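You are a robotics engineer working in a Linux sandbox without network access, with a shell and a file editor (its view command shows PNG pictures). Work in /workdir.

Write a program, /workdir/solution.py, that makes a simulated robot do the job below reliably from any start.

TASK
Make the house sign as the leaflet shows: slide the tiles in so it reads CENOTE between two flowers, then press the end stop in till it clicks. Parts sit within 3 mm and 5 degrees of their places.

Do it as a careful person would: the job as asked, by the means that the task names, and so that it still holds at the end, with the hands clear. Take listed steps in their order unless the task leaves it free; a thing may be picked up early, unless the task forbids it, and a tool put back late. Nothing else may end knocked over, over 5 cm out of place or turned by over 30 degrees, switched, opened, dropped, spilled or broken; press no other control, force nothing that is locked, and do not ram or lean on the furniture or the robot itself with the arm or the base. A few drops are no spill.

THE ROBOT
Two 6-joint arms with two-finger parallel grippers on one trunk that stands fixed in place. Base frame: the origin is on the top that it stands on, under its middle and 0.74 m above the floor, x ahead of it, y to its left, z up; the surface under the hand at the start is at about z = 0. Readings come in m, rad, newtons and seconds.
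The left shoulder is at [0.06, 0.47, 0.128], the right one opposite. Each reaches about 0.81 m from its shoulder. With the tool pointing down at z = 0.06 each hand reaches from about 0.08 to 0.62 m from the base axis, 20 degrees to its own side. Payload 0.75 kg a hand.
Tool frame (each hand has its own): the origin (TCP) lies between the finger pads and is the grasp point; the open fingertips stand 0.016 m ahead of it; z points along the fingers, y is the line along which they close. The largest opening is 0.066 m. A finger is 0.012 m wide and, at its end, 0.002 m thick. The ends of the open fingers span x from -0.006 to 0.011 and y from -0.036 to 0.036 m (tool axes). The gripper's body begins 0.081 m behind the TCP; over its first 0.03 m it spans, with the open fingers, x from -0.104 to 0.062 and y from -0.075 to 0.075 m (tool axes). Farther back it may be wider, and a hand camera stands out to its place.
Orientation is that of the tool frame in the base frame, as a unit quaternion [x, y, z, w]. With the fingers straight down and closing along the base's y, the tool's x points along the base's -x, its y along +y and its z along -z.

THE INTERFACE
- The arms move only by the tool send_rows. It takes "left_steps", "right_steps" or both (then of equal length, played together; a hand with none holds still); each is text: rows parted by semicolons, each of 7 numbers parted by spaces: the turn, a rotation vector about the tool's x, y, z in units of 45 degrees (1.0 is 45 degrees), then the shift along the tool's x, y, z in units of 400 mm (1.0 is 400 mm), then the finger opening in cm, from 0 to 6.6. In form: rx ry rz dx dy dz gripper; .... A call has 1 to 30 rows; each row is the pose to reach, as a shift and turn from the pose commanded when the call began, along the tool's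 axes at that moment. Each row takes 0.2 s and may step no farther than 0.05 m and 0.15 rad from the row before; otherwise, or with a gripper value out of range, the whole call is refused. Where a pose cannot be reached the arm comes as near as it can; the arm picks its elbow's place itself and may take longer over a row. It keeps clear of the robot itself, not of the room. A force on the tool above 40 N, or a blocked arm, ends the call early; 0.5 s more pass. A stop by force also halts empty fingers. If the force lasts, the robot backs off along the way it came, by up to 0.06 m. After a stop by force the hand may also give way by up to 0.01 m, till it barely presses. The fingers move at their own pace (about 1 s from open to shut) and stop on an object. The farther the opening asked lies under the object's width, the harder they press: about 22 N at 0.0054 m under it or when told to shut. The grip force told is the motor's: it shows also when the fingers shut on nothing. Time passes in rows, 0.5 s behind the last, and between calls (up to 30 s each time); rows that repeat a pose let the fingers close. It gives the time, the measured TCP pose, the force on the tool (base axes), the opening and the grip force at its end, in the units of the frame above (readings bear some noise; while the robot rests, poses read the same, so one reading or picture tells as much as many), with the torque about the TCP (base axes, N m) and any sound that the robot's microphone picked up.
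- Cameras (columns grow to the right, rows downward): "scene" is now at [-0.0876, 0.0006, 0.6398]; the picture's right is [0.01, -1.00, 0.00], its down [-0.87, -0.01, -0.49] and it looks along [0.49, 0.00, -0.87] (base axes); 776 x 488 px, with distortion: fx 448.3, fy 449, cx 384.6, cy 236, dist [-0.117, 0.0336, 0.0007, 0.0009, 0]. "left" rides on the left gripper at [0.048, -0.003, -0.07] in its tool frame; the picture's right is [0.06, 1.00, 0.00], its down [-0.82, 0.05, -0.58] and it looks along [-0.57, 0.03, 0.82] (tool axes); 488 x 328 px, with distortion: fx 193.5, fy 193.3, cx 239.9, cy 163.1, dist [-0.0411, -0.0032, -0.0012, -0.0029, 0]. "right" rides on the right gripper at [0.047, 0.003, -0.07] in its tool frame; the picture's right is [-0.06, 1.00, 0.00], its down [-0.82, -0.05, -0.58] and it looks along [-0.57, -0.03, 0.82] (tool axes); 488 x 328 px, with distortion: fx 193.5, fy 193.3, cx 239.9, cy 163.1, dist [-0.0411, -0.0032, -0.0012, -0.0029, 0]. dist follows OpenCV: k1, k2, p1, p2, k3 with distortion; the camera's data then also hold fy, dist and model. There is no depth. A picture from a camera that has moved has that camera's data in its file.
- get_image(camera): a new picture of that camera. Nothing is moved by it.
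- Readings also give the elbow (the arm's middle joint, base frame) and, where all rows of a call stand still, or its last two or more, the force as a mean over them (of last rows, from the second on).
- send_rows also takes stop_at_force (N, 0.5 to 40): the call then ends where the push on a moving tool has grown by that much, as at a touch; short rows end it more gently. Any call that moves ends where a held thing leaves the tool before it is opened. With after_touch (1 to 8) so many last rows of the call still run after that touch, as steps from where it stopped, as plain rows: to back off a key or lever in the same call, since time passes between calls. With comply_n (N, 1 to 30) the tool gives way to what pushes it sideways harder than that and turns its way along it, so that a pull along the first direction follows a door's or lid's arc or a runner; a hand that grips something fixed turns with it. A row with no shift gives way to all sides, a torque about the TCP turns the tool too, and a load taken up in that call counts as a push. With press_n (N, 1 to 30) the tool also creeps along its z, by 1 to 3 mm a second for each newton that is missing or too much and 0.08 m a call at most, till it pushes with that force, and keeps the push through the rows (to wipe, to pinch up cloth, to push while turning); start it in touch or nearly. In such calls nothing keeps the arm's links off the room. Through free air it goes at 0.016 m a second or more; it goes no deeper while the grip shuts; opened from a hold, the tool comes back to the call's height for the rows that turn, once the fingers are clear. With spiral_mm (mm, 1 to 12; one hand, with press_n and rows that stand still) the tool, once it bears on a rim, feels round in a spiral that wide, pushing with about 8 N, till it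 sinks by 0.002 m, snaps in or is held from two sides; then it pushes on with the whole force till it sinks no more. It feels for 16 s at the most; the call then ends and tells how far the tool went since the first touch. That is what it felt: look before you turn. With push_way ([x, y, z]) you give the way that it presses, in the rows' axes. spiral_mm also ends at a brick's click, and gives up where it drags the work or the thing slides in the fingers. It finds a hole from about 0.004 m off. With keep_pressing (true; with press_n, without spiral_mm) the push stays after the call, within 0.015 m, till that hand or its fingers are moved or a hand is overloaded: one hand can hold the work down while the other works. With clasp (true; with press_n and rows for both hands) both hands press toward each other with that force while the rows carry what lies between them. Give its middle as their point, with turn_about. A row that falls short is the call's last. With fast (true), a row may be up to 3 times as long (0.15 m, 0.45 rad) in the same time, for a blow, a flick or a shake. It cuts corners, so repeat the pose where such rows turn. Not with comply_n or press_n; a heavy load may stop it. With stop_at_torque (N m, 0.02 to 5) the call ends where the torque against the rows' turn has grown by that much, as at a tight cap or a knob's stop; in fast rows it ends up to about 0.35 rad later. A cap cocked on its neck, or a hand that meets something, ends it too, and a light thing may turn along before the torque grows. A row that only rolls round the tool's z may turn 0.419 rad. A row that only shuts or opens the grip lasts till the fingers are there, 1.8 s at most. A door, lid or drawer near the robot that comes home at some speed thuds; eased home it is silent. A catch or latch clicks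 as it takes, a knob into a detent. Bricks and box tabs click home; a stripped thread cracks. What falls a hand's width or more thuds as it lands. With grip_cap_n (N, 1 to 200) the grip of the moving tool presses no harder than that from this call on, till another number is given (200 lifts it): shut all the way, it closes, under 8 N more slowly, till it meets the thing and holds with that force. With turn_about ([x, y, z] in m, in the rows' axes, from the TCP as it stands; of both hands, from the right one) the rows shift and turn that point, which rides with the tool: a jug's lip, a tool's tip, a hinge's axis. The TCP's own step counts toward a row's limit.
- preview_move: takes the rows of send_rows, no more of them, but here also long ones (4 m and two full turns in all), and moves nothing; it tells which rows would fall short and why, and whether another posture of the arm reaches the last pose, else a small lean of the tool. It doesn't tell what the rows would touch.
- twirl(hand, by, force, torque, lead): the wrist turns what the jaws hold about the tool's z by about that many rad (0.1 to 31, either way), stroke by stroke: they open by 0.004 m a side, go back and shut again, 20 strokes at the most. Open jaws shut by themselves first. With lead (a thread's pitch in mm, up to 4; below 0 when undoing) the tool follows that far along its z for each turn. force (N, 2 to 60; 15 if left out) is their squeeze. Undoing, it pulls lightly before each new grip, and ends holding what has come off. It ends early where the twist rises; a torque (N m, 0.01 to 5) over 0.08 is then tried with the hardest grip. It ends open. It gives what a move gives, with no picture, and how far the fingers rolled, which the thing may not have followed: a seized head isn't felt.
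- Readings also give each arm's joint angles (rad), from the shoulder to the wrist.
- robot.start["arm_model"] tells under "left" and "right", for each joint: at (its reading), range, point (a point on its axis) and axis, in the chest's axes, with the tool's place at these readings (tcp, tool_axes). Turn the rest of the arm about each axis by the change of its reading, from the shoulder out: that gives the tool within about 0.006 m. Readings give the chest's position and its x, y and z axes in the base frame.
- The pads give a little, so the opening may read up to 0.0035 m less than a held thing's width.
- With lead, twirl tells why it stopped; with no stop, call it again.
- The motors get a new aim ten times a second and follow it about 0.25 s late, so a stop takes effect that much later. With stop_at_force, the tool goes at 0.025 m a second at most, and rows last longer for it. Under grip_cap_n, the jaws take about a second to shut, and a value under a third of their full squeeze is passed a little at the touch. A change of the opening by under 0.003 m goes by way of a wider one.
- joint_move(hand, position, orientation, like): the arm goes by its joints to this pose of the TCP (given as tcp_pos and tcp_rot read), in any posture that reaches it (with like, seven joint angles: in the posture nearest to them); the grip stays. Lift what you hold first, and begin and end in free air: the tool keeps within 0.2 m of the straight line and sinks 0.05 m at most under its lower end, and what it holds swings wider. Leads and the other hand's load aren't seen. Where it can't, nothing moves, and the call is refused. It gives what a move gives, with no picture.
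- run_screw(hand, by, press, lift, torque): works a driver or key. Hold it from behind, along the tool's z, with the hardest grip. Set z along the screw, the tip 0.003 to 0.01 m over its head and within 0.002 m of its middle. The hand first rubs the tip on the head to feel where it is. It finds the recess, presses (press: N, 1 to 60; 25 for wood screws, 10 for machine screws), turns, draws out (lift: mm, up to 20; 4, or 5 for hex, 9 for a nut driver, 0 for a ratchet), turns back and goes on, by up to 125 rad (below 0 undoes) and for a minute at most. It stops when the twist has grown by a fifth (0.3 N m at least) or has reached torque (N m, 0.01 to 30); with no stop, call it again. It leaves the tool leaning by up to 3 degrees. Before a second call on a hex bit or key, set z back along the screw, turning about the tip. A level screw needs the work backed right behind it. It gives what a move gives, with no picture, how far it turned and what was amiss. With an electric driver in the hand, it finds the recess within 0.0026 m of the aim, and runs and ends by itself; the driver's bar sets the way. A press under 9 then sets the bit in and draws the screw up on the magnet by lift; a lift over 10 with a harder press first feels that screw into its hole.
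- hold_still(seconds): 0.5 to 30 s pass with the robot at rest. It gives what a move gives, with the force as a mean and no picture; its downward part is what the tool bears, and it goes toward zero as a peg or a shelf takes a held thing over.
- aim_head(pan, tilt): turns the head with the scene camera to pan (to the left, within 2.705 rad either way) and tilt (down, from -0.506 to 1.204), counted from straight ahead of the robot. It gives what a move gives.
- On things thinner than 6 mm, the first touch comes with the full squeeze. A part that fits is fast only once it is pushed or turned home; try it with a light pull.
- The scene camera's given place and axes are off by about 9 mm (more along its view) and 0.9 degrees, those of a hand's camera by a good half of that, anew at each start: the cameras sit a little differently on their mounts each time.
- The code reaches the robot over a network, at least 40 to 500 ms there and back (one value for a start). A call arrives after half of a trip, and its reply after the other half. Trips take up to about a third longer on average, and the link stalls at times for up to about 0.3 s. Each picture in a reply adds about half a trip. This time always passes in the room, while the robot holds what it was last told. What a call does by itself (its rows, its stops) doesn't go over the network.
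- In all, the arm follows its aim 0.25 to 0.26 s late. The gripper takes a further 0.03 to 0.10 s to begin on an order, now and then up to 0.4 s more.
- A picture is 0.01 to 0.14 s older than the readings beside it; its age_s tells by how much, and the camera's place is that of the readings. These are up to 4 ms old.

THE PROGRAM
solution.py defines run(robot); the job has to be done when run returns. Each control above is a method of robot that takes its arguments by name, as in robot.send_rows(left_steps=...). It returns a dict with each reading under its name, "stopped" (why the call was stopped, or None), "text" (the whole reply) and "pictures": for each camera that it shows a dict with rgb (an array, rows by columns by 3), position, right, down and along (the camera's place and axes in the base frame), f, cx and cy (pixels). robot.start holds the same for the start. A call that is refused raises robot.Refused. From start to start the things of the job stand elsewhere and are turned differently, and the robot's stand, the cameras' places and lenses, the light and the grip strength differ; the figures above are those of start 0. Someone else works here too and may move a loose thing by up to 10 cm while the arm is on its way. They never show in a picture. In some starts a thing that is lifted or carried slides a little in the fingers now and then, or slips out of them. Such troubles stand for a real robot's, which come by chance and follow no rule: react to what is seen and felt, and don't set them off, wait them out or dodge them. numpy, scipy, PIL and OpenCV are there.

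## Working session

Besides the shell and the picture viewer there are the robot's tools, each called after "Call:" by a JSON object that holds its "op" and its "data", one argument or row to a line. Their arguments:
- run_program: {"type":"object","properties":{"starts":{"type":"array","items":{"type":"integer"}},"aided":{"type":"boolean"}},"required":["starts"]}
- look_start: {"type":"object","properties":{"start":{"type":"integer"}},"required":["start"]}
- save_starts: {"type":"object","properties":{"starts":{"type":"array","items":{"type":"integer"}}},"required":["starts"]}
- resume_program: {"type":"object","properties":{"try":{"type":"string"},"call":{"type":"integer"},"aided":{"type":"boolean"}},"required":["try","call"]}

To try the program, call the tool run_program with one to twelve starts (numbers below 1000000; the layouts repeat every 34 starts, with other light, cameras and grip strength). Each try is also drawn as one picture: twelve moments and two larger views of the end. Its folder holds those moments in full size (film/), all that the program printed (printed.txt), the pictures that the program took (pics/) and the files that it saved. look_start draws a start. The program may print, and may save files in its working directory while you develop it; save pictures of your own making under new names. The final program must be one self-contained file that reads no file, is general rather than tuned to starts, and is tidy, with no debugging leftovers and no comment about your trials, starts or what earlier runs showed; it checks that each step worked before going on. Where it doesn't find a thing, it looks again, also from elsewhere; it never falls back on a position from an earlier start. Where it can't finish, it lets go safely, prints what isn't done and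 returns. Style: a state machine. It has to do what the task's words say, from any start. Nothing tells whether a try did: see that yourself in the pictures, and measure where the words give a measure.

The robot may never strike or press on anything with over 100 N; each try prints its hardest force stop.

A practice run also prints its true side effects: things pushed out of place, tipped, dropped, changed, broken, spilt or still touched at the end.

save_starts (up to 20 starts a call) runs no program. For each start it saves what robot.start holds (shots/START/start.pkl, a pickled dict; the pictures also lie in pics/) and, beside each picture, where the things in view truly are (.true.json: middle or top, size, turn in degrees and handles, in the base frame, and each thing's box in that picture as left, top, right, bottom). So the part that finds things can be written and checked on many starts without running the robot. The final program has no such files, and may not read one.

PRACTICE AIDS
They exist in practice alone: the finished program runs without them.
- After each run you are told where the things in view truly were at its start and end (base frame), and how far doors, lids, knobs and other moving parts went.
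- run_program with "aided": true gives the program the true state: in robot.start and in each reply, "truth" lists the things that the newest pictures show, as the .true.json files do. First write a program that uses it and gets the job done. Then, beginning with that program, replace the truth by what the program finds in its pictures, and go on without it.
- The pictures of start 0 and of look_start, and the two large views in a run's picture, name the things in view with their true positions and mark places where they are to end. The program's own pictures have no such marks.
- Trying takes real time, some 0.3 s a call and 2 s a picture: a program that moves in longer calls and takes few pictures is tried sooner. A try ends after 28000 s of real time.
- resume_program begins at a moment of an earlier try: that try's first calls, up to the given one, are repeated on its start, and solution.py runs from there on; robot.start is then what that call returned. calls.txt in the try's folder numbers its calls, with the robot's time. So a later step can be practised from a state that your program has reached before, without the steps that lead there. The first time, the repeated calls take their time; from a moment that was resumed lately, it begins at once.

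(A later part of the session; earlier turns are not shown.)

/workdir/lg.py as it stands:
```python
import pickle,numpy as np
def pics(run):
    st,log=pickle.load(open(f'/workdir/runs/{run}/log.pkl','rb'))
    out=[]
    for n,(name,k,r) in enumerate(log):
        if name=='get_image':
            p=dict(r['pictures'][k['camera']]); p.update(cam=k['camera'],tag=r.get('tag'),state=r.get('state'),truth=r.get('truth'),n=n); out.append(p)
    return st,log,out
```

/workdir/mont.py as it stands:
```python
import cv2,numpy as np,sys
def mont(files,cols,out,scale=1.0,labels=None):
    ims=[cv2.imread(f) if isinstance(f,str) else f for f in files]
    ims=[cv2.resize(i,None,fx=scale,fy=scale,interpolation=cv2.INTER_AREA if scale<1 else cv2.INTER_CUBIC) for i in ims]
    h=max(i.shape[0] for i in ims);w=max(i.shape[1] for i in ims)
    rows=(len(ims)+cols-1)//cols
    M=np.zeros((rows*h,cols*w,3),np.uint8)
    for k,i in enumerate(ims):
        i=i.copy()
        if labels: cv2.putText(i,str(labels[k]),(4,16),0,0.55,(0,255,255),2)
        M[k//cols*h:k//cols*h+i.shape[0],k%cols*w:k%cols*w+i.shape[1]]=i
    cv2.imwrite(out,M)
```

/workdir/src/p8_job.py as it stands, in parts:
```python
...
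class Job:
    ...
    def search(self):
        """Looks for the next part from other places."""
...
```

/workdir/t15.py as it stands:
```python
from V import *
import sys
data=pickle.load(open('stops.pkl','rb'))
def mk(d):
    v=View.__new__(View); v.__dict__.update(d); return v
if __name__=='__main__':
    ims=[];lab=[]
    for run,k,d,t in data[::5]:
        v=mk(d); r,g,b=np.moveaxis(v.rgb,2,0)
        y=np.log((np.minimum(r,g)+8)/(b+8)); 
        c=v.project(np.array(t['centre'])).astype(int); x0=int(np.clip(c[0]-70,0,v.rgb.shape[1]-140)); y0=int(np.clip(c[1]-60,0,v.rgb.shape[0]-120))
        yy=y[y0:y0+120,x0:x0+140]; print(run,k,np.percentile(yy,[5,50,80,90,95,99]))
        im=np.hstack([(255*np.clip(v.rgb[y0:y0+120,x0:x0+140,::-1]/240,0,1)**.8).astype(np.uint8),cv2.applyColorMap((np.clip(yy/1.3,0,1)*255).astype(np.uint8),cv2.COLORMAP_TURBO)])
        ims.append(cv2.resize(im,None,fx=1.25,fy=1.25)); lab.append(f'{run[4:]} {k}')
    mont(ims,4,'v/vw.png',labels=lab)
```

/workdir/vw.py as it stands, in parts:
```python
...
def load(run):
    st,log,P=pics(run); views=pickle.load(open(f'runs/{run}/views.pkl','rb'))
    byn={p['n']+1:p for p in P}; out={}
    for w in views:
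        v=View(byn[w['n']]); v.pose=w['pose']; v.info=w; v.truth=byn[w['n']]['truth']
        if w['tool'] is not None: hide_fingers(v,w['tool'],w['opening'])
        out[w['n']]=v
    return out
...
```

```bash
cd /workdir && cat src/p3_tiles.py src/p4_frame.py dev_tail.py dev_stop_only.py; cat t25.py t24.py vw.py nt.sh
```

```text
# ---------------------------------------------------------------- tiles
# A tile's pose is that of its painted face: x to the reader's right, y to the letter's top.

TILE_WIDTH, TILE_LENGTH, TILE_THICKNESS = 48 * MM, 95 * MM, 8 * MM
RACK_FACE = 20 * MM
SIGN = "*CENOTE*"
SAME_UPSIDE_DOWN = "*NO"
WHITE, INK_BLUE, WOOD = (235, 235, 230), (35, 60, 150), (85, 68, 55)
GROUND_AND_INK = {"*": ((220, 220, 220), INK_BLUE), "C": ((40, 75, 175), WHITE), "E": ((215, 165, 20), (30, 40, 100)),
                  "N": ((40, 112, 65), WHITE), "O": ((218, 92, 25), WHITE), "T": ((162, 30, 42), WHITE)}
FACE_CELL = 0.25


def oval(first, last):
    angles = np.linspace(first, last, 41) * DEG
    return list(zip(11.9 * np.cos(angles), 22.85 * np.sin(angles)))


STROKES = {"C": [oval(44.3, 315.7)], "O": [oval(0, 360)],
           "E": [[(11.7, 22), (-9.5, 22), (-9.5, -22), (11.7, -22)], [(-9.5, 0), (7.7, 0)]],
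           "N": [[(-11.1, -22.9), (-11.1, 22.9), (11.1, -22.9), (11.1, 22.9)]],
           "T": [[(-13.5, 21.8), (13.5, 21.8)], [(0, 21.8), (0, -23)]]}


@functools.cache
def tile_face(kind):
    """How much ink lies on each cell of the face (rows along y)."""
    x, y = np.meshgrid(np.arange(-24, 24.01, FACE_CELL), np.arange(-47.5, 47.51, FACE_CELL))

    def inside(distance):
        return np.clip(0.5 - distance / FACE_CELL, 0, 1)

    def rosette(x, y, petals, root, widest, tip, half):
        angle, radius = wrapped(np.arctan2(y, x), 2 * np.pi / petals), np.hypot(x, y)
        u, v = radius * np.cos(angle), np.abs(radius * np.sin(angle))
        return inside(np.maximum((v * (widest - root) - half * (u - root)) / np.hypot(half, widest - root),
                                 (v * (tip - widest) + half * (u - tip)) / np.hypot(half, tip - widest)))

    small = (6, 0, 4.2, 4.85, 1.0)
    ink = sum(rosette(x - across, np.abs(y) - 36.1, *small) for across in (-15.36, 0, 15.36))
    if kind == "*":
        ink += rosette(x, y, 10, 4.3, 15.9, 19.9, 3.7) + 0.7 * rosette(x, np.abs(y) - 25.1, *small)
        return (ink + 0.5 * inside(np.hypot(x, y) - 3)).astype(np.float32)
    distance = np.full(x.shape, np.inf)
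    for stroke in STROKES[kind]:
        for (a, b), (c, d) in zip(stroke, stroke[1:]):
            along = np.clip(((x - a) * (c - a) + (y - b) * (d - b)) / ((c - a) ** 2 + (d - b) ** 2), 0, 1)
            distance = np.minimum(distance, np.hypot(x - a - along * (c - a), y - b - along * (d - b)))
    return (ink + inside(distance - 3.15)).astype(np.float32)


def ink_at(kind, x, y, blur):
    cells = np.stack([x / MM + 24, y / MM + 47.5], -1) / FACE_CELL
    return cv2.remap(blurred(tile_face(kind), blur / MM / FACE_CELL), cells.astype(np.float32), None, cv2.INTER_LINEAR)


def fit_tile(view, kind, guess, tilt_spread=10 * DEG, height_spread=20 * MM, blurs=(3, 1.6, 0.7)):
    """Aligns the drawn face with the picture. Gives the pose, the likeness (to 1) and the share in view."""
    pixel = view.pixel_size(guess[:3, 3])
    ground, ink = np.array(GROUND_AND_INK[kind], np.float32)
    channel = (ink - ground) / np.abs(ink - ground).sum() + np.sign((ink - ground).sum()) / 3
    image = blurred(view.rgb @ channel.astype(np.float32), 0.5)
    stiffness = np.array([0, 0, 1 / height_spread, 1 / tilt_spread, 1 / tilt_spread, 0]) ** 2 + 1
    tile, likeness, share = guess, 0.0, 0.0
    for blur in np.array(blurs) * MM:
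        cell = max(0.6 * blur, min(0.8 * pixel, 1.2 * MM), 0.6 * MM)
        rim = min(1.2 * MM + pixel, 3 * MM)
        x, y = np.meshgrid(np.arange(rim - TILE_WIDTH / 2, TILE_WIDTH / 2 - rim, cell),
                           np.arange(rim - TILE_LENGTH / 2, TILE_LENGTH / 2 - rim, cell))
        points = np.stack([x, y, 0 * x], -1)
        drawn = ink_at(kind, x, y, 0.9 * pixel)
        for _ in range(7):
            seen, clear = view.sample(apply(tile, points), image)
            share = clear.mean()
            if share < 0.3:
                return tile, 0.0, share
            seen, wanted = (blurred_within(a, clear, blur / cell) for a in (seen, drawn))
            slope_y, slope_x = (s[clear] for s in np.gradient(wanted, cell))
            seen, wanted, p = seen[clear], wanted[clear], points[clear]
            u, v = p[:, 0] / TILE_WIDTH, p[:, 1] / TILE_LENGTH
            shading = np.c_[np.ones_like(u), u, v, u * v, v * v, wanted, wanted * u, wanted * v]
            light = np.linalg.lstsq(shading, seen, rcond=None)[0]
            rest = seen - shading @ light
            plain = seen - shading[:, :5] @ np.linalg.lstsq(shading[:, :5], seen, rcond=None)[0]
            likeness = np.sqrt(max(0, 1 - rest.var() / (plain.var() + 1e-9))) * (light[5] > 0)
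            sight = p - apply(inverse(tile), view.pose[:3, 3])
            slope = np.c_[slope_x, slope_y, -(slope_x * sight[:, 0] + slope_y * sight[:, 1]) / sight[:, 2]]
            slope *= -(light[5] + light[6] * u + light[7] * v)[:, None]
            design = np.c_[slope, np.cross(p, slope), shading]
            noise = rest.std() + 1e-3
            weight = 1 / (1 + (rest / (2 * noise)) ** 2) / noise ** 2 * cell ** 2 / (12 * (blur ** 2 + pixel ** 2))
            normal, drive = (design.T * weight) @ design + 1e-9 * np.eye(14), (design.T * weight) @ rest
            normal[:6, :6] += np.diag(stiffness)
            drive[:6] += stiffness * step_between(tile, guess)
            step = np.linalg.solve(normal, drive)[:6]
            size = np.linalg.norm(step[:3]) + 0.04 * np.linalg.norm(step[3:])
            tile = nudged(tile, step * min(1, 12 * MM / (size + 1e-9)))
            if size < 0.08 * blur:
                break
    return tile, likeness, share


def tile_corners(margin=0.0, depth=0.0):
    return np.array([(x * (TILE_WIDTH / 2 + margin), y * (TILE_LENGTH / 2 + margin), -depth)
                     for x, y in ((-1, -1), (1, -1), (1, 1), (-1, 1))])


def tile_candidates(view, kinds, area, height, count):
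    """Likely poses of each kind of tile, by matching its colours in a top-down map."""
    cell = 3 * MM
    points, colours, clear = view.top_down(area, height, cell)
    if clear.sum() < 100:
        return {kind: [] for kind in kinds}
    colours = np.where(clear[..., None], colours, np.median(colours[clear], 0)).astype(np.float32)
    squares = (colours ** 2).sum(-1)
    dx, dy = np.meshgrid(*[np.arange(-20, 21) * cell] * 2, indexing="ij")
    best = {kind: np.zeros(clear.shape + (2,)) for kind in kinds}
    padded = cv2.copyMakeBorder(colours, 20, 20, 20, 20, cv2.BORDER_REPLICATE)
    for yaw in np.arange(-180, 0, 10) * DEG:
        x, y = dx * np.cos(yaw) + dy * np.sin(yaw), dy * np.cos(yaw) - dx * np.sin(yaw)
        outside = np.maximum(np.abs(x) - TILE_WIDTH / 2, np.abs(y) - TILE_LENGTH / 2)
        window = (outside < 4 * MM).astype(np.float32)
        face = np.clip(0.5 - outside / cell, 0, 1)[..., None]
        spread = cv2.filter2D(squares, -1, window) - (cv2.filter2D(colours, -1, window) ** 2).sum(-1) / window.sum()
        spread = np.sqrt(np.maximum(spread, 0) + 15 ** 2 * window.sum())
        for kind in kinds:
            ground, ink = np.array(GROUND_AND_INK[kind])
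            for way in (1,) if kind in SAME_UPSIDE_DOWN else (1, -1):
                drawn = ground + (ink - ground) * ink_at(kind, way * x, way * y, 2.2 * MM)[..., None]
                drawn = face * drawn + (1 - face) * WOOD
                drawn = (drawn - drawn[window > 0].mean(0)) * window[..., None]
                drawn = (drawn / np.linalg.norm(drawn)).astype(np.float32)
                score = cv2.matchTemplate(padded, drawn, cv2.TM_CCORR) / spread
                better = score > best[kind][..., 0]
                best[kind][better, 0], best[kind][better, 1] = score[better], yaw + (way < 0) * np.pi
    return {kind: [flat_pose(*points[k], best[kind][k][1]) for k in peaks(best[kind][..., 0], count, 9)
                   if best[kind][k][0] > 0.3] for kind in kinds}


def find_tiles(view, kinds, area, height=18 * MM, count=4):
    """The tiles of those kinds in view, as (kind, pose, likeness), the surest first."""
    fits = []
    for kind, guesses in tile_candidates(view, kinds, area, height, count).items():
        for guess in guesses:
            tries = [guess @ spin(x=lean * DEG) for lean in (0, 14, -14)]
            if kind not in SAME_UPSIDE_DOWN:
                tries += [t @ spin(z=np.pi) for t in tries]
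            best = None
            for start in tries:
                fit = fit_tile(view, kind, start, height_spread=5 * MM)
                if best is None or fit[1] > best[1]:
                    best = fit
                if best[1] > 0.9:
                    break
            if best[1] > 0.72 and best[2] > 0.6 and tilt_of(best[0]) < 45 * DEG and gap(best[0], guess) < 25 * MM:
                fits.append((kind, best[0], best[1]))
    found = []
    for kind, tile, likeness in sorted(fits, key=lambda fit: -fit[2]):
        if all(gap(tile, other) > 25 * MM for _, other, _ in found) and sum(k == kind for k, _, _ in found) < SIGN.count(kind):
            found.append((kind, tile, likeness))
    return found



# ---------------------------------------------------------------- the frame and the leaflet
# The frame's pose is that of the slot's middle in its floor: x toward the mouth, y toward the scrolls.

TABLE, WIDER_TABLE = (0.02, 0.68, -0.56, 0.56), (0.02, 0.68, -0.68, 0.68)
FLOOR, PLATE = 10 * MM, 1.5 * MM
SLOT_X, SLOT_Y = 2.9 * MM, 15.1 * MM
LIP_END, LIP_TOP, LIP_THICKNESS, LIP_Y, RAIL_Y = -9.8 * MM, 10.5 * MM, 1 * MM, 42.9 * MM, 52.2 * MM
MOUTH_END, WALL_TOP, WALL_Y = 56.4 * MM, 4.1 * MM, 54.0 * MM
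CLOSED_END = -397.4 * MM
LEAFLET_WIDTH, LEAFLET_HEIGHT, LEAFLET_LEAN = 0.42, 0.265, 20 * DEG


def warmth(rgb):
    """High on wood, low on iron and paper."""
    return np.log((rgb[..., 0] + 8) / (rgb[..., 2] + 8))


def frame_outline(eye):
    corners = [(-SLOT_X, SLOT_Y, 0), (SLOT_X, SLOT_Y, 0), (SLOT_X, -SLOT_Y, 0), (-SLOT_X, -SLOT_Y, 0)]
    edges = [(a, b, "slot") for a, b in zip(corners, corners[1:] + corners[:1])]
    for side in (1, -1):
        lip, wall = (LIP_TOP, WALL_TOP) if side * eye[1] < RAIL_Y else (-PLATE, -PLATE)
        edges += [(*pair[::side], "rim") for pair in (
            [(CLOSED_END, side * RAIL_Y, lip), (LIP_END, side * RAIL_Y, lip)],
            [(LIP_END + 6 * MM, side * RAIL_Y, wall), (MOUTH_END, side * WALL_Y, wall)])]
        inner = LIP_TOP - LIP_THICKNESS * (side * eye[1] < LIP_Y)
        edges.append(((CLOSED_END + 0.015, side * LIP_Y, inner), (LIP_END, side * LIP_Y, inner), "lip"))
    mouth, closed = 0 if eye[0] < MOUTH_END else -PLATE, LIP_TOP if eye[0] > CLOSED_END else -PLATE
    return edges + [((MOUTH_END, 0.05, mouth), (MOUTH_END, -0.05, mouth), "end"),
                    ((CLOSED_END, -0.05, closed), (CLOSED_END, 0.05, closed), "end")]


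def fit_frame(view, guess, spread, reaches, near):
    iron = -20 * warmth(view.rgb)
    images = {"rim": iron, "end": iron, "slot": -2.5 * np.sqrt(view.rgb.mean(2))}
    if near:
        images["lip"] = 1.5 * np.sqrt(view.rgb)
    return fit_outline(view, guess, frame_outline, images, spread, reaches)


def hide_lips(view, frame):
    for side in (1, -1):
        for x in np.arange(CLOSED_END, LIP_END - 0.01, (LIP_END - CLOSED_END) / 8):
            corners = itertools.product((x, x + (LIP_END - CLOSED_END) / 8), (side * LIP_Y, side * RAIL_Y), (TILE_THICKNESS, LIP_TOP))
            hide(view, apply(frame, list(corners)), 1)


def find_frame(view, tiles, before):
    """The frame in a picture of the whole table, or None. It is taken to point the way it did before."""
    spread = (0.02, 0.02, MM, DEG / 2, DEG / 2, 3 * DEG)
    if before is not None:
        frame, shares = fit_frame(view, flat_pose(*before[:2, 3], FLOOR, yaw_of(before)), spread, (5, 3, 2), False)
        if shares["rim"][1] > 0.65 and shares["end"][1] > 0.4 and gap(frame, before) < 8 * MM:
            return levelled(frame)
    points, colours, clear = view.top_down(TABLE, FLOOR, 4 * MM)
    warm = warmth(colours)
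    other = np.clip(np.abs(warm - np.median(warm[clear])) / 0.3, 0, 1) * clear
    iron = other * (colours.mean(2) < 1.3 * np.median(colours[clear].mean(1)))
    for tile in tiles:
        iron[(abs(apply(inverse(tile), points)[..., :2]) < (TILE_WIDTH / 2, TILE_LENGTH / 2)).all(-1)] = 0.6
    half = (MOUTH_END - CLOSED_END) / 2

    def shape(x, y):
        return contrast((abs(x) < half) & (abs(y) < RAIL_Y), (abs(x) < half + 0.015) & (abs(y) < RAIL_Y + 0.015))

    for image in (iron, other):
        middle = best_match(points, image, shape, np.arange(0, 180, 3) * DEG)[1]
        guesses = [middle @ spin(z=way) @ shift(half - MOUTH_END + along) for way in (0, np.pi) for along in (0, -0.015, 0.015)]
        fits = [fit_frame(view, guess, spread, (8, 5, 3, 2), False) for guess in guesses
                if before is None or guess[:2, 0] @ before[:2, 0] > 0]
        frame, shares = max(fits, key=lambda fit: sum(share for _, share in fit[1].values()))
        if shares["rim"][1] > 0.6 and shares["end"][1] > 0.25 and (before is not None or shares["slot"][1] > 0.4):
            return levelled(frame)
    return None


def find_leaflet(view):
    """The middle of the leaflet's front foot, x toward its back, or None."""
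    points, colours, clear = view.top_down((0.3, 0.7, *TABLE[2:]), 0, 4 * MM)
    table = np.median(view.top_down(TABLE, 0, 0.01)[1], (0, 1))
    paper = clear & (warmth(colours) < warmth(table) - 0.25) & (colours.mean(2) > 1.1 * table.mean())

    def shape(x, y):
        return contrast((x > 0) & (x < 0.03) & (abs(y) < LEAFLET_WIDTH / 2),
                        (x > -0.015) & (x < 0.03) & (abs(y) < LEAFLET_WIDTH / 2 + 0.03))

    score, leaflet = best_match(points, paper, shape, np.arange(-30, 31, 1.5) * DEG)
    return leaflet if score > 0.35 else None


import pickle, time, traceback
np.set_printoptions(precision=2, suppress=True, linewidth=200)
U6 = np.array([MM] * 3 + [DEG] * 3)
_notes = []
def note(*a):
    _notes.append('[%d] ' % len(_R.log) + ' '.join('%.2f' % x if isinstance(x, float) else str(x) for x in a))
class Logged:
    def __init__(s, robot):
        s._r = robot; s.start = robot.start; s.Refused = robot.Refused; s.log = []; s.last = {}
    def __getattr__(s, name):
        f = getattr(s._r, name)
        def call(**k):
            r = f(**k)
            if name == 'get_image': r['state'] = s.last
            else:
                s.last = {**s.last, **{a: b for a, b in r.items() if a not in ('pictures', 'text', 'truth')}}
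                odd = [l for l in r['text'].split('\n') if not l.startswith(('left_', 'right_', 'time_s', 'chest', 'head pan', 'left joints', 'right joints'))]
            s.log.append((name, k, r))
            if name != 'get_image' and odd: note('TEXT', r['stopped'], odd)
            return r
        return call
_views = []
def _keep(cls, name):
    f = getattr(cls, name)
    def g(self, *a, **k):
        v = f(self, *a, **k)
        _views.append(dict(n=len(_R.log), pose=v.pose.copy(), side=getattr(self, 'side', 'scene'), tool=getattr(self, 'tool', None), opening=getattr(self, 'opening', None),
                           frame=_J.frame, hold=_J.hold, kind=_J.part and _J.part.kind, part=_J.part and _J.part.pose))
        return v
    setattr(cls, name, g)
_keep(Hand, 'look'); _keep(Job, 'overview')
def run(robot):
    global _R, _J
    _R = Logged(robot); _J = Job(_R)
    try:
        _J.run()
    except Exception:
        note(traceback.format_exc()); print(traceback.format_exc()[-500:])
    finally:
        open('notes.txt', 'w').write('\n'.join(_notes) + '\n')
        pickle.dump((_R.start, _R.log), open('log.pkl', 'wb')); pickle.dump(_views, open('views.pkl', 'wb')); pickle.dump(_moves, open('moves.pkl', 'wb'))
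_moves = []
_follow = Drive.follow
def _f(self, tools):
    q0, learned, free = self.q.copy(), np.zeros((2, 6)), True
    _follow(self, tools)
    _moves.append(dict(n=len(_R.log), side=self.side, q0=q0, path=np.array([self.joints_for(t) for t in tools]), q=self.q.copy(), free=free, learned=learned, band=self.band(self.q), opening=self.opening))
Drive.follow = _f
_cal = Job.calibrate
def _c(self):
    r = _cal(self); self.count = 8; return r
_c.__name__ = 'calibrate'
Job.calibrate = _c
Job.loose_tiles = lambda self, view, found: [Part(k, p) for k, p, _ in found]
from t22 import *
def br(view, frame, size, floor_, close):
    yellow = np.log((view.rgb[..., :2].min(-1) + 8) / (view.rgb[..., 2] + 8))
    ground = np.full(yellow.shape, np.clip(np.median(yellow), 0.15, 0.3), np.float32)
    floor = view.project(apply(frame, box((-8, 52), (-44, 44), (0,))))
    if floor.min() > -500:
        iron = cv2.fillConvexPoly(np.zeros(yellow.shape, np.uint8), cv2.convexHull(floor.astype(np.int32)), 1) * view.clear > 0
        if iron.sum() > 100: ground[iron] = np.percentile(yellow[iron], 30)
    level=yellow-ground; peak=np.maximum(ndimage.maximum_filter(blurred(level,.7),size),floor_)
    return ndimage.grey_closing(np.clip(2*level/peak-.5,0,1),close)
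VV={r:load(r) for r in ('012_start0','012_start15','012_start22','012_start8')}
for par in ((5,.4,5),(7,.4,5),(7,.45,7),(9,.4,7)):
  print(par); o=[]
  for run,ns in (('012_start0',(44,46)),('012_start15',(46,48)),('012_start22',(48,64,66)),('012_start8',(45,64,66))):
    V=VV[run]
    for n in ns:
        v=V[n]; H=v.info['hold']; E=v.info['tool']@H; across=np.abs(H[1,:3])>.5
        spread = np.r_[np.where(across, 0.4 * MM, 4 * MM), np.where(across, 8 * DEG, 0.5 * DEG)]
        S,lk,sh=fit_stop(v,br(v,v.info['frame'],*par),E,spread); t=[t for t in v.truth if 'stop' in t['name']][0]
        o.append('%.1f/%d %.1f'%(tilt_of(S)/DEG,t['tilt'],(S[2,3]-.004-t['centre'][2])/MM))
  print(' | '.join(o)); o=[]
  for run,V in VV.items():
    ks=[int(l[1:l.index(']')]) for l in open(f'runs/{run}/notes.txt') if '] check ' in l]
    for n in ks[:3]:
        v=V[n]; F=V[min(k for k in V if k>n)].info['frame']
        S,lk,sh=fit_stop(v,br(v,F,*par),F@SEATED@shift(z=.003),(5 * MM, 5 * MM, 4 * MM, DEG, DEG, 10 * DEG))
        o.append(step_between(F@SEATED,S)[2]/MM)
  print(np.array(o))
from t22 import *
ims=[];lab=[]
for run,ns in (('012_start0',(44,46)),('012_start15',(46,48)),('012_start22',(48,64,66)),('012_start8',(45,64,66))):
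    V=load(run)
    for n in ns:
        v=V[n]; H=v.info['hold']; E=v.info['tool']@H; across=np.abs(H[1,:3])>.5
        spread = np.r_[np.where(across, 0.4 * MM, 4 * MM), np.where(across, 8 * DEG, 0.5 * DEG)]
        S,lk,sh=fit_stop(v,brassiness(v,v.info['frame']),E,spread); t=[t for t in v.truth if 'stop' in t['name']][0]
        print(run,n,'%.3f est tilt %.1f true %d dz %.1f'%(lk,tilt_of(S)/DEG,t['tilt'],(S[2,3]-.004-t['centre'][2])/MM),step_between(E,S)/U6,'tongue in tool',apply(inverse(v.info['tool'])@S,[0,0,-.017])/MM)
for run,ns in (('012_start0',(57,)),('012_start15',(59,)),('012_start22',(76,)),('012_start8',(78,))):
    V=load(run); ks=[int(l[1:l.index(']')]) for l in open(f'runs/{run}/notes.txt') if '] check ' in l]
    for n in ks[:4]:
        v=V[n]; F=V[min(k for k in V if k>n)].info['frame']
        S,lk,sh=fit_stop(v,brassiness(v,F),F@SEATED@shift(z=.003),(5 * MM, 5 * MM, 4 * MM, DEG, DEG, 10 * DEG));t=[t for t in v.truth if 'stop' in t['name']][0]
        print(run,n,'%.3f'%lk,step_between(F@SEATED,S)/U6,t['centre'][2],t['tilt'])
from V import *
import sys
def load(run):
    st,log,P=pics(run); views=pickle.load(open(f'runs/{run}/views.pkl','rb'))
    byn={p['n']+1:p for p in P}; out={}
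    for w in views:
        v=View(byn[w['n']]); v.pose=w['pose']; v.info=w; v.truth=byn[w['n']]['truth']
        if w['tool'] is not None: hide_fingers(v,w['tool'],w['opening'])
        out[w['n']]=v
    return out
def full(v,segs=(),s=2,gam=.6):
    h,w=v.clear.shape
    return overlay(v,list(segs) or [np.array([v.pose[:3,3]+v.pose[:3,2],v.pose[:3,3]+1.01*v.pose[:3,2]])],(0,w,0,h),s,gam)
if __name__=='__main__':
    ims=[];lab=[]
    for a in sys.argv[1:]:
        run,ns=a.split(':'); V=load(run)
        for n in ns.split(','):
            v=V[int(n)]; F=v.info['frame']
            ims.append(full(v,fsegs(v,F) if F is not None else (),s=2 if v.clear.shape[0]<400 else 1)); lab.append(f'{run} {n}')
    mont(ims,2 if len(ims)>1 else 1,'v/vw.png',labels=lab)
#!/bin/bash
# nt.sh run from to
awk -v a=$2 -v b=$3 '/^\[[0-9]+\]/{n=substr($1,2)+0} n>=a && n<=b' runs/$1/notes.txt | grep -v "in line" | sed "s/'//g; s/  */ /g" | cut -c1-${4:-170}
```

```bash
cd /workdir && cat t22.py V.py; ls runs | tail -30; ./nt.sh 012_start0 38 75 220
```

```text
from vw import *
import re
ims=[];lab=[]
def ov(v,S,s=2.2,half=(105,80)):
    c=v.project(S[:3,3]).astype(int); x0=int(np.clip(c[0]-half[0],0,488-2*half[0])); y0=int(np.clip(c[1]-half[1],0,328-2*half[1]))
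    im=cv2.resize((255*np.clip(v.rgb[y0:y0+2*half[1],x0:x0+2*half[0],::-1]/220,0,1)**.7).astype(np.uint8),None,fx=s,fy=s,interpolation=cv2.INTER_CUBIC)
    for C in (STOP_BODY,STOP_TONGUE): cv2.polylines(im,[cv2.convexHull(((v.project(apply(S,C))-(x0,y0)+.5)*s).astype(np.int32))],True,(0,0,255),1)
    m=cv2.resize(v.clear[y0:y0+2*half[1],x0:x0+2*half[0]],im.shape[1::-1])<.5; im[m,0]=np.minimum(255,im[m,0].astype(int)+60)
    return im
if __name__=='__main__':
  for run in sys.argv[1:]:
    V=load(run)
    for l in open(f'runs/{run}/notes.txt'):
        m=re.match(r'\[(\d+)\] held (\S+) \[(.*)\]',l)
        if m and V[int(m[1])].info['kind']==STOP:
            v=V[int(m[1])]; S=nudged(v.info['tool']@v.info['hold'],np.array(m[3].split(),float)*U6); t=[t for t in v.truth if 'stop' in t['name']][0]
            print(run,m[1],'est tilt %.1f true %d'%(tilt_of(S)/DEG,t['tilt']),'dz %.1f'%(S[2,3]-.004-t['centre'][2])*1, (S[2,3]-.004-t['centre'][2])/MM)
            ims.append(ov(v,S)); lab.append(f'{run[4:]} {m[1]}')
  mont(ims[:12],3,'v/vw.png',labels=lab)
import glob,pickle,json,time
for _f in sorted(glob.glob('/workdir/src/p[0-9]*.py'),key=lambda f:f.split('_')[0]): exec(compile(open(_f).read(),_f,'exec'))
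U6=np.array([MM]*3+[DEG]*3); note=print
np.set_printoptions(precision=2,suppress=True,linewidth=200)
from mont import mont
from lg import pics
def shot(s): return pickle.load(open(f'/workdir/shots/{s}/start.pkl','rb'))
def truth(s): return json.load(open(f'/workdir/shots/{s}/pics/000_scene.true.json'))['things']
KINDS='*CENOTE*'
ORDER='*CENOTE*'
def overlay(v,segs,box=None,s=4,gam=.6,pad=25):
    px=np.concatenate([v.project(np.array(x)) for x in segs]); 
    if box is None: box=(max(0,int(px[:,0].min())-pad),int(px[:,0].max())+pad,max(0,int(px[:,1].min())-pad),int(px[:,1].max())+pad)
    x0,x1,y0,y1=box; im=v.rgb[y0:y1,x0:x1,::-1]; im=cv2.resize((255*np.clip(im/220.,0,1)**gam).astype(np.uint8),None,fx=s,fy=s,interpolation=cv2.INTER_CUBIC)
    for a,b in segs:
        a,b=np.array(a),np.array(b); n=max(3,int(np.linalg.norm(b-a)/.004))
        for p in v.project(a+(b-a)*np.linspace(0,1,n)[:,None]): cv2.circle(im,(int((p[0]-x0+.5)*s),int((p[1]-y0+.5)*s)),1,(0,0,255),-1)
    return im
def fsegs(v,F): return [apply(F,np.array(e[:2])) for e in frame_outline(apply(inverse(F),v.pose[:3,3]))]
007_start1
007_start3
007_start5
007_start6
007_start7
008_start0
008_start10
008_start4
009_start0
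009_start10
009_start2
009_start22
009_start25
009_start4
010_start0
010_start10
010_start2
010_start25
011_start0
011_start10
011_start12
011_start15
011_start17
011_start2
011_start25
011_start30
012_start0
012_start15
012_start22
012_start8
[38] stop [ 240.24 -327.25 19.13 -0.3 -0.09 -89.72] [ 0. -0. 1.] [-1.8 1.05 -0.23]
[38] == fetch_stop 8 right 89.50
[38] plan stop 0.52 right 0 0.00 1 [ 163.82 -48.25 19.15 -0. -0. -102.46]
[40] stop [ 240.71 -327.28 19.16 1.22 1.35 -89.13] [-0.03 -0. 1. ] [ 0.48 -0.03 0.03]
[41] grasp miss [-0.03 -0.28 0.34]
[42] gripped 13.30 20.10
[42] == insert_stop 8 right 100.40
[44] held 0.98833644 [ 0.27 2.14 0.72 -6.73 -0.05 -0.33]
[44] frame {rim: (65, 0.97), end: (27, 1.0), slot: (26, 1.0), lip: (42, 1.0)} [-2.34 -1.85 -1.19 -0.08 0.15 -0.21]
[46] held 0.98395455 [ 0.03 -0.54 0.75 -0.6 -0.1 -0.13]
[46] refined [ 0.08 -0.14 0.23 0. 0. 0.15]
[49] above [ 0.01 0.44 11.07 0.11 0.09 -0.14]
[50] down [-0.11 1.05 6.76 0.13 0.2 -0.06]
[51] TEXT stopped in row 5 (right hand): it sank and bears again, or is held from two sides; the commanded pose is now the measured one [the right tool went since the first touch: [0.0013, 0.001, -0.0035], heard: snap, s
[51] pressed {press_n: 10, spiral_mm: 4} [-4.03 1.21 4.05] [-0.3, -3.3, -2.5] False
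[51] after [-3.68 2.53 -1.91 -0.51 1.21 -0.2 ]
[54] == check_stop 8 right 123.20
[57] frame {rim: (123, 0.98), end: (40, 0.97), slot: (0, 0.0), lip: (75, 1.0)} [-4.2 -0.89 -0.28 -0.27 -0.01 -0.17]
[57] check 0.975145 [ 0.55 1.55 0.58 -0.14 -0.13 0.44]
[57] == press_stop 8 right 126.70
[60] touch [ 0.02 2.04 18.79]
[61] pressed {press_n: 10} [-1.8 2.23 18.95] [1.1, 1.2, 13.5] False
[62] pressed {press_n: 18} [-3.76 2.35 19.07] [0.8, -2.5, 20.4] False
[63] pressed {press_n: 26} [-6.66 2.58 18.8 ] [-2.8, -4.1, 32.9] False
[64] pressed {press_n: 30} [-8.16 2.5 19. ] [-2.1, -4.1, 35.9] False
[66] TROUBLE the end stop has not clicked
[66] == recover 8 right 147.20
[67] == survey 8 right 148.40
[69] survey 8 [ 165.86 -37.83 10.22 -0. -0. -102.56] 
C [397.58 121.38 19.72 0.03 0.3 -90.1 ] 
O [397.11 -38.4 19.9 -0.12 -0.05 -90.13] 
N [398.31 284.44 19.35 -0.03 -0.48 -84.92] 
T [402.6 202.69 20.14 -0.84 -0.26 90.56] 
E [401.9 34.96 15.22 0.47 -0.3 -85.42] 
E [ 396.99 -270.34 17.67 -0.24 0.32 96.86] 
* [ 419.77 -192.98 17.41 11.07 -10.7 -89.92] 
* [ 404.23 -120.27 17.28 0.61 -0.16 -84.9 ] 
end stop [ 167.04 -38.49 18.27 0.01 0.11 -101.76]
[69] == choose 8 right 153.40
[69] == inspect_stop 8 right 153.40
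[71] stop [ 165.34 -36.07 18.12 0.11 0.37 -102.13] [-0. -0. 1.] [-1.7 2.42 -0.15]
[71] == check_stop 8 right 165.80
[74] frame {rim: (123, 0.96), end: (35, 0.89), slot: (0, 0.0), lip: (76, 1.0)} [-2.15 -2.4 -1.05 -0.36 0.12 -0.25]
[74] check 0.9732476 [ 0.55 2.13 -0.54 -0.11 -0.19 0.43]
[74] == press_stop 8 right 170.50
```

```bash
cd /workdir && python - <<'E'
import pickle,glob,collections
c=collections.Counter()
for r in sorted(glob.glob('runs/01[12]_start*')):
    st,log=pickle.load(open(r+'/log.pkl','rb'))
    for i,(n,k,rep) in enumerate(log):
        t=rep.get('text','')
        if 'heard' in t:
            l=[x for x in t.split('\n') if 'heard' in x]
            print(r[5:],i+1,n,l,[ (a,b) for a,b in rep.items() if 'heard' in a or 'sound' in a])
E
```

```text
012_start0 51 send_rows ['heard: snap'] [('heard', 'snap')]
012_start15 62 send_rows ['heard: snap'] [('heard', 'snap')]
012_start22 70 send_rows ['heard: snap'] [('heard', 'snap')]
012_start8 72 send_rows ['heard: snap'] [('heard', 'snap')]
```

```bash
cd /workdir && for s in 15 22 8; do echo "--- $s"; grep -n -A14 "== insert_stop" runs/012_start$s/notes.txt | head -24 | sed "s/'//g; s/  */ /g" | cut -c1-170; done; cat t20.py
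```

```text
--- 15
41:[44] == insert_stop 8 right 105.80
42-[46] held 0.99021834 [ 0.18 0.03 0.53 -5.74 0.03 0.1 ]
43-[46] frame {rim: (66, 1.0), end: (30, 1.0), slot: (13, 1.0), lip: (45, 0.8)} [ 1.23 1.67 -1.36 0.09 -0.07 0.49]
44-[48] held 0.988472 [ 0.05 0.88 0.86 -6.52 0.03 -0.07]
45-[48] refined [ 0.5 -0.16 0.18 0. 0. -0.17]
46-[51] above [-0.17 -0.32 11.77 0.07 0.2 -0.11]
47-[52] down [-0.13 -1.02 8.39 -0.54 -0.07 0.15]
48-[53] TEXT None [the right tool went since the first touch: [0.0007, -0.0042, -0.0024]]
49-[53] pressed {press_n: 10, spiral_mm: 4} [-3.37 0.27 11.78] [0.8, -14.9, 7.6] False
50-[53] after [-3.69 -1.56 5.81 -1.58 -1.52 -0.28]
51-[56] == check_stop 8 right 144.20
52-[59] frame {rim: (131, 1.0), end: (27, 1.0), slot: (0, 0.0), lip: (78, 0.95)} [-4.02 -2.54 1.35 -0.17 -0.08 -0.23]
53-[59] check 0.98139936 [-0.41 -2.15 -1.2 0.2 -1.45 2.09]
54-[59] == press_stop 8 right 147.90
55-[62] TEXT None [heard: snap]
--- 22
69:[62] == insert_stop 8 right 166.80
70-[64] held 0.98798436 [-0.02 -1.08 2.3 7.65 -0.04 0.11]
71-[64] frame {rim: (0, 0.0), end: (28, 1.0), slot: (13, 1.0), lip: (37, 1.0)} [ 0.66 -0.15 -0.71 0.08 0.09 -0.18]
72-[66] held 0.9871898 [ 0.02 0.01 0.61 2.28 -0.03 0.11]
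73-[66] refined [ 0.08 -0.46 -0.01 0. 0. 0.04]
74-[68] above [ 0.16 0.13 10.51 0.11 -0.27 -0.02]
75-[69] down [-0.79 0.77 3.63 0.1 -0.06 0.21]
76-[70] TEXT stopped in row 5 (right hand): it sank and bears again, or is held from two sides; the commanded pose is now the measured one [the right tool went since the 
77-[70] pressed {press_n: 10, spiral_mm: 4} [-1.88 0.96 6.2 ] [-1.4, -2.3, -2.0] False
78-[70] after [-1.86 0.76 1.14 0.06 0.29 0.12]
79-[73] == check_stop 8 right 189.70
80-[76] frame {rim: (73, 0.92), end: (29, 0.97), slot: (0, 0.0), lip: (73, 0.88)} [-2.23 -1.1 0.07 -0.01 0.14 -0.35]
81-[76] check 0.95640695 [ 0.17 1.35 0.01 -0.02 0.12 -0.04]
82-[76] == press_stop 8 right 193.50
83-[79] touch [-0.24 1.71 18.77]
--- 8
68:[62] == insert_stop 8 left 145.90
69-[64] held 0.99298215 [ 0.12 1.33 0.12 -4.86 -0.01 0.2 ]
70-[64] frame {rim: (5, 0.6), end: (24, 1.0), slot: (19, 1.0), lip: (31, 1.0)} [-2.41 -0.69 0.16 0.03 0.02 0.06]
71-[66] held 0.9924863 [ 0.01 0.03 -0.04 0.02 -0.04 -0.01]
72-[66] refined [0.01 0.29 0.01 0. 0. 0.02]
73-[70] above [-0.59 0.03 11.31 0.06 0.1 -0.02]
74-[71] down [-0.61 -1.2 5.82 -0.36 0.35 0.11]
75-[72] TEXT stopped in row 5 (left hand): it sank and bears again, or is held from two sides; the commanded pose is now the measured one [the left tool went since the fi
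76-[72] pressed {press_n: 10, spiral_mm: 4} [ 0.16 -3.1 2.65] [-0.1, -0.7, 3.9] False
77-[72] after [ 0.05 -5.01 -4.99 -1.21 1.35 -0.26]
78-[75] == check_stop 8 left 177.20
79-[78] frame {rim: (65, 0.97), end: (28, 1.0), slot: (0, 0.0), lip: (69, 1.0)} [ 0.08 -0.62 1.42 0.08 0.09 0.01]
80-[78] check 0.98713994 [ 0.18 -2.54 -5.15 0.11 -0.35 0.04]
81-[78] == press_stop 8 left 180.20
82-[81] touch [ 0.92 -2.08 16.51]
from t15 import *
def desc(S,t):
    if S is None: return 'NONE'
    up=S[2,:3]; k=np.argmax(abs(up)); att={0:'lying',1:'onend',2:'stand' if up[2]>0 else 'upside'}[k]
    ok=(att=='lying')==(t['tilt']>45) and att in('lying','stand')
    zc=t['foot_top_z'][0]+(.007 if t['tilt']>45 else .017)
    return '%s %s tilt %.1f/%d dz %.1f dxy %.0f yaw %.0f'%(att,'' if ok else 'WRONG',np.degrees(np.arccos(abs(up[k]))),t['tilt'],(S[2,3]-zc)/MM,np.linalg.norm(S[:2,3]-t['centre'][:2])/MM, wrapped(np.degrees(np.arctan2(-S[0,1],S[1,1]))-t['yaw'],180))
if sys.argv[1]=='h':
  for run,k,d,t in data:
    v=mk(d); x,y=t['centre'][:2]; t0=time.time(); S=find_stop(v,(x-.15,x+.15,y-.15,y+.15) if v.rgb.shape[0]<400 else TABLE); print(run[4:],k,desc(S,t),'%.1f'%(time.time()-t0))
else:
  for s in range(0,40):
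    v=View(shot(s)['pictures']['scene']); t=[t for t in truth(s) if 'stop' in t['name']][0]; t0=time.time(); S=find_stop(v,TABLE); print(s,desc(S,t),'%.1f'%(time.time()-t0))
```

```bash
cd /workdir && for s in 2 10 30; do echo "--- $s"; grep "held\|== \|TROUBLE" runs/011_start$s/notes.txt | sed "s/'//g; s/  */ /g" | python -c "
import sys,re
prev=''
for l in sys.stdin:
    m=re.search(r'held (\S+) \[(.*)\]',l)
    if m:
        v=[float(x) for x in m[2].split()]
        if max(abs(x) for x in v[:3])>2 or max(abs(x) for x in v[3:])>2.5: print(prev.strip()[:30],'|',l.strip()[:100])
    elif 'TROUBLE' in l: print(l.strip()[:100])
    else: prev=l
"; done
```

```text
--- 2
[99] TROUBLE the left arm stopped short (stopped in row 28 (left hand): the held thing left the tool
[114] TROUBLE the frame is not where it was
[128] TROUBLE the frame is not where it was
[143] TROUBLE the frame is not where it was
[144] TROUBLE the left arm stopped short (stopped in row 12 (left hand): the held thing left the too
[155] TROUBLE the frame is not where it was
[166] TROUBLE the frame is not where it was
--- 10
[40] TROUBLE the right arm stopped short (stopped in row 9 (right hand): the held thing left the too
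[202] TROUBLE the tile does not lie flat in the mouth
[274] == lay_tile 6 left 548.4 | [285] held 0.95 [-0.12 0.56 -2.23 0.21 -0.16 -0.14]
--- 30
[43] TROUBLE the right arm stopped short (stopped in row 12 (right hand): the held thing left the to
[111] == lay_tile 2 right 219. | [114] held 0.94 [-0.12 0.14 -2.98 -0.37 0.23 -0.05]
```

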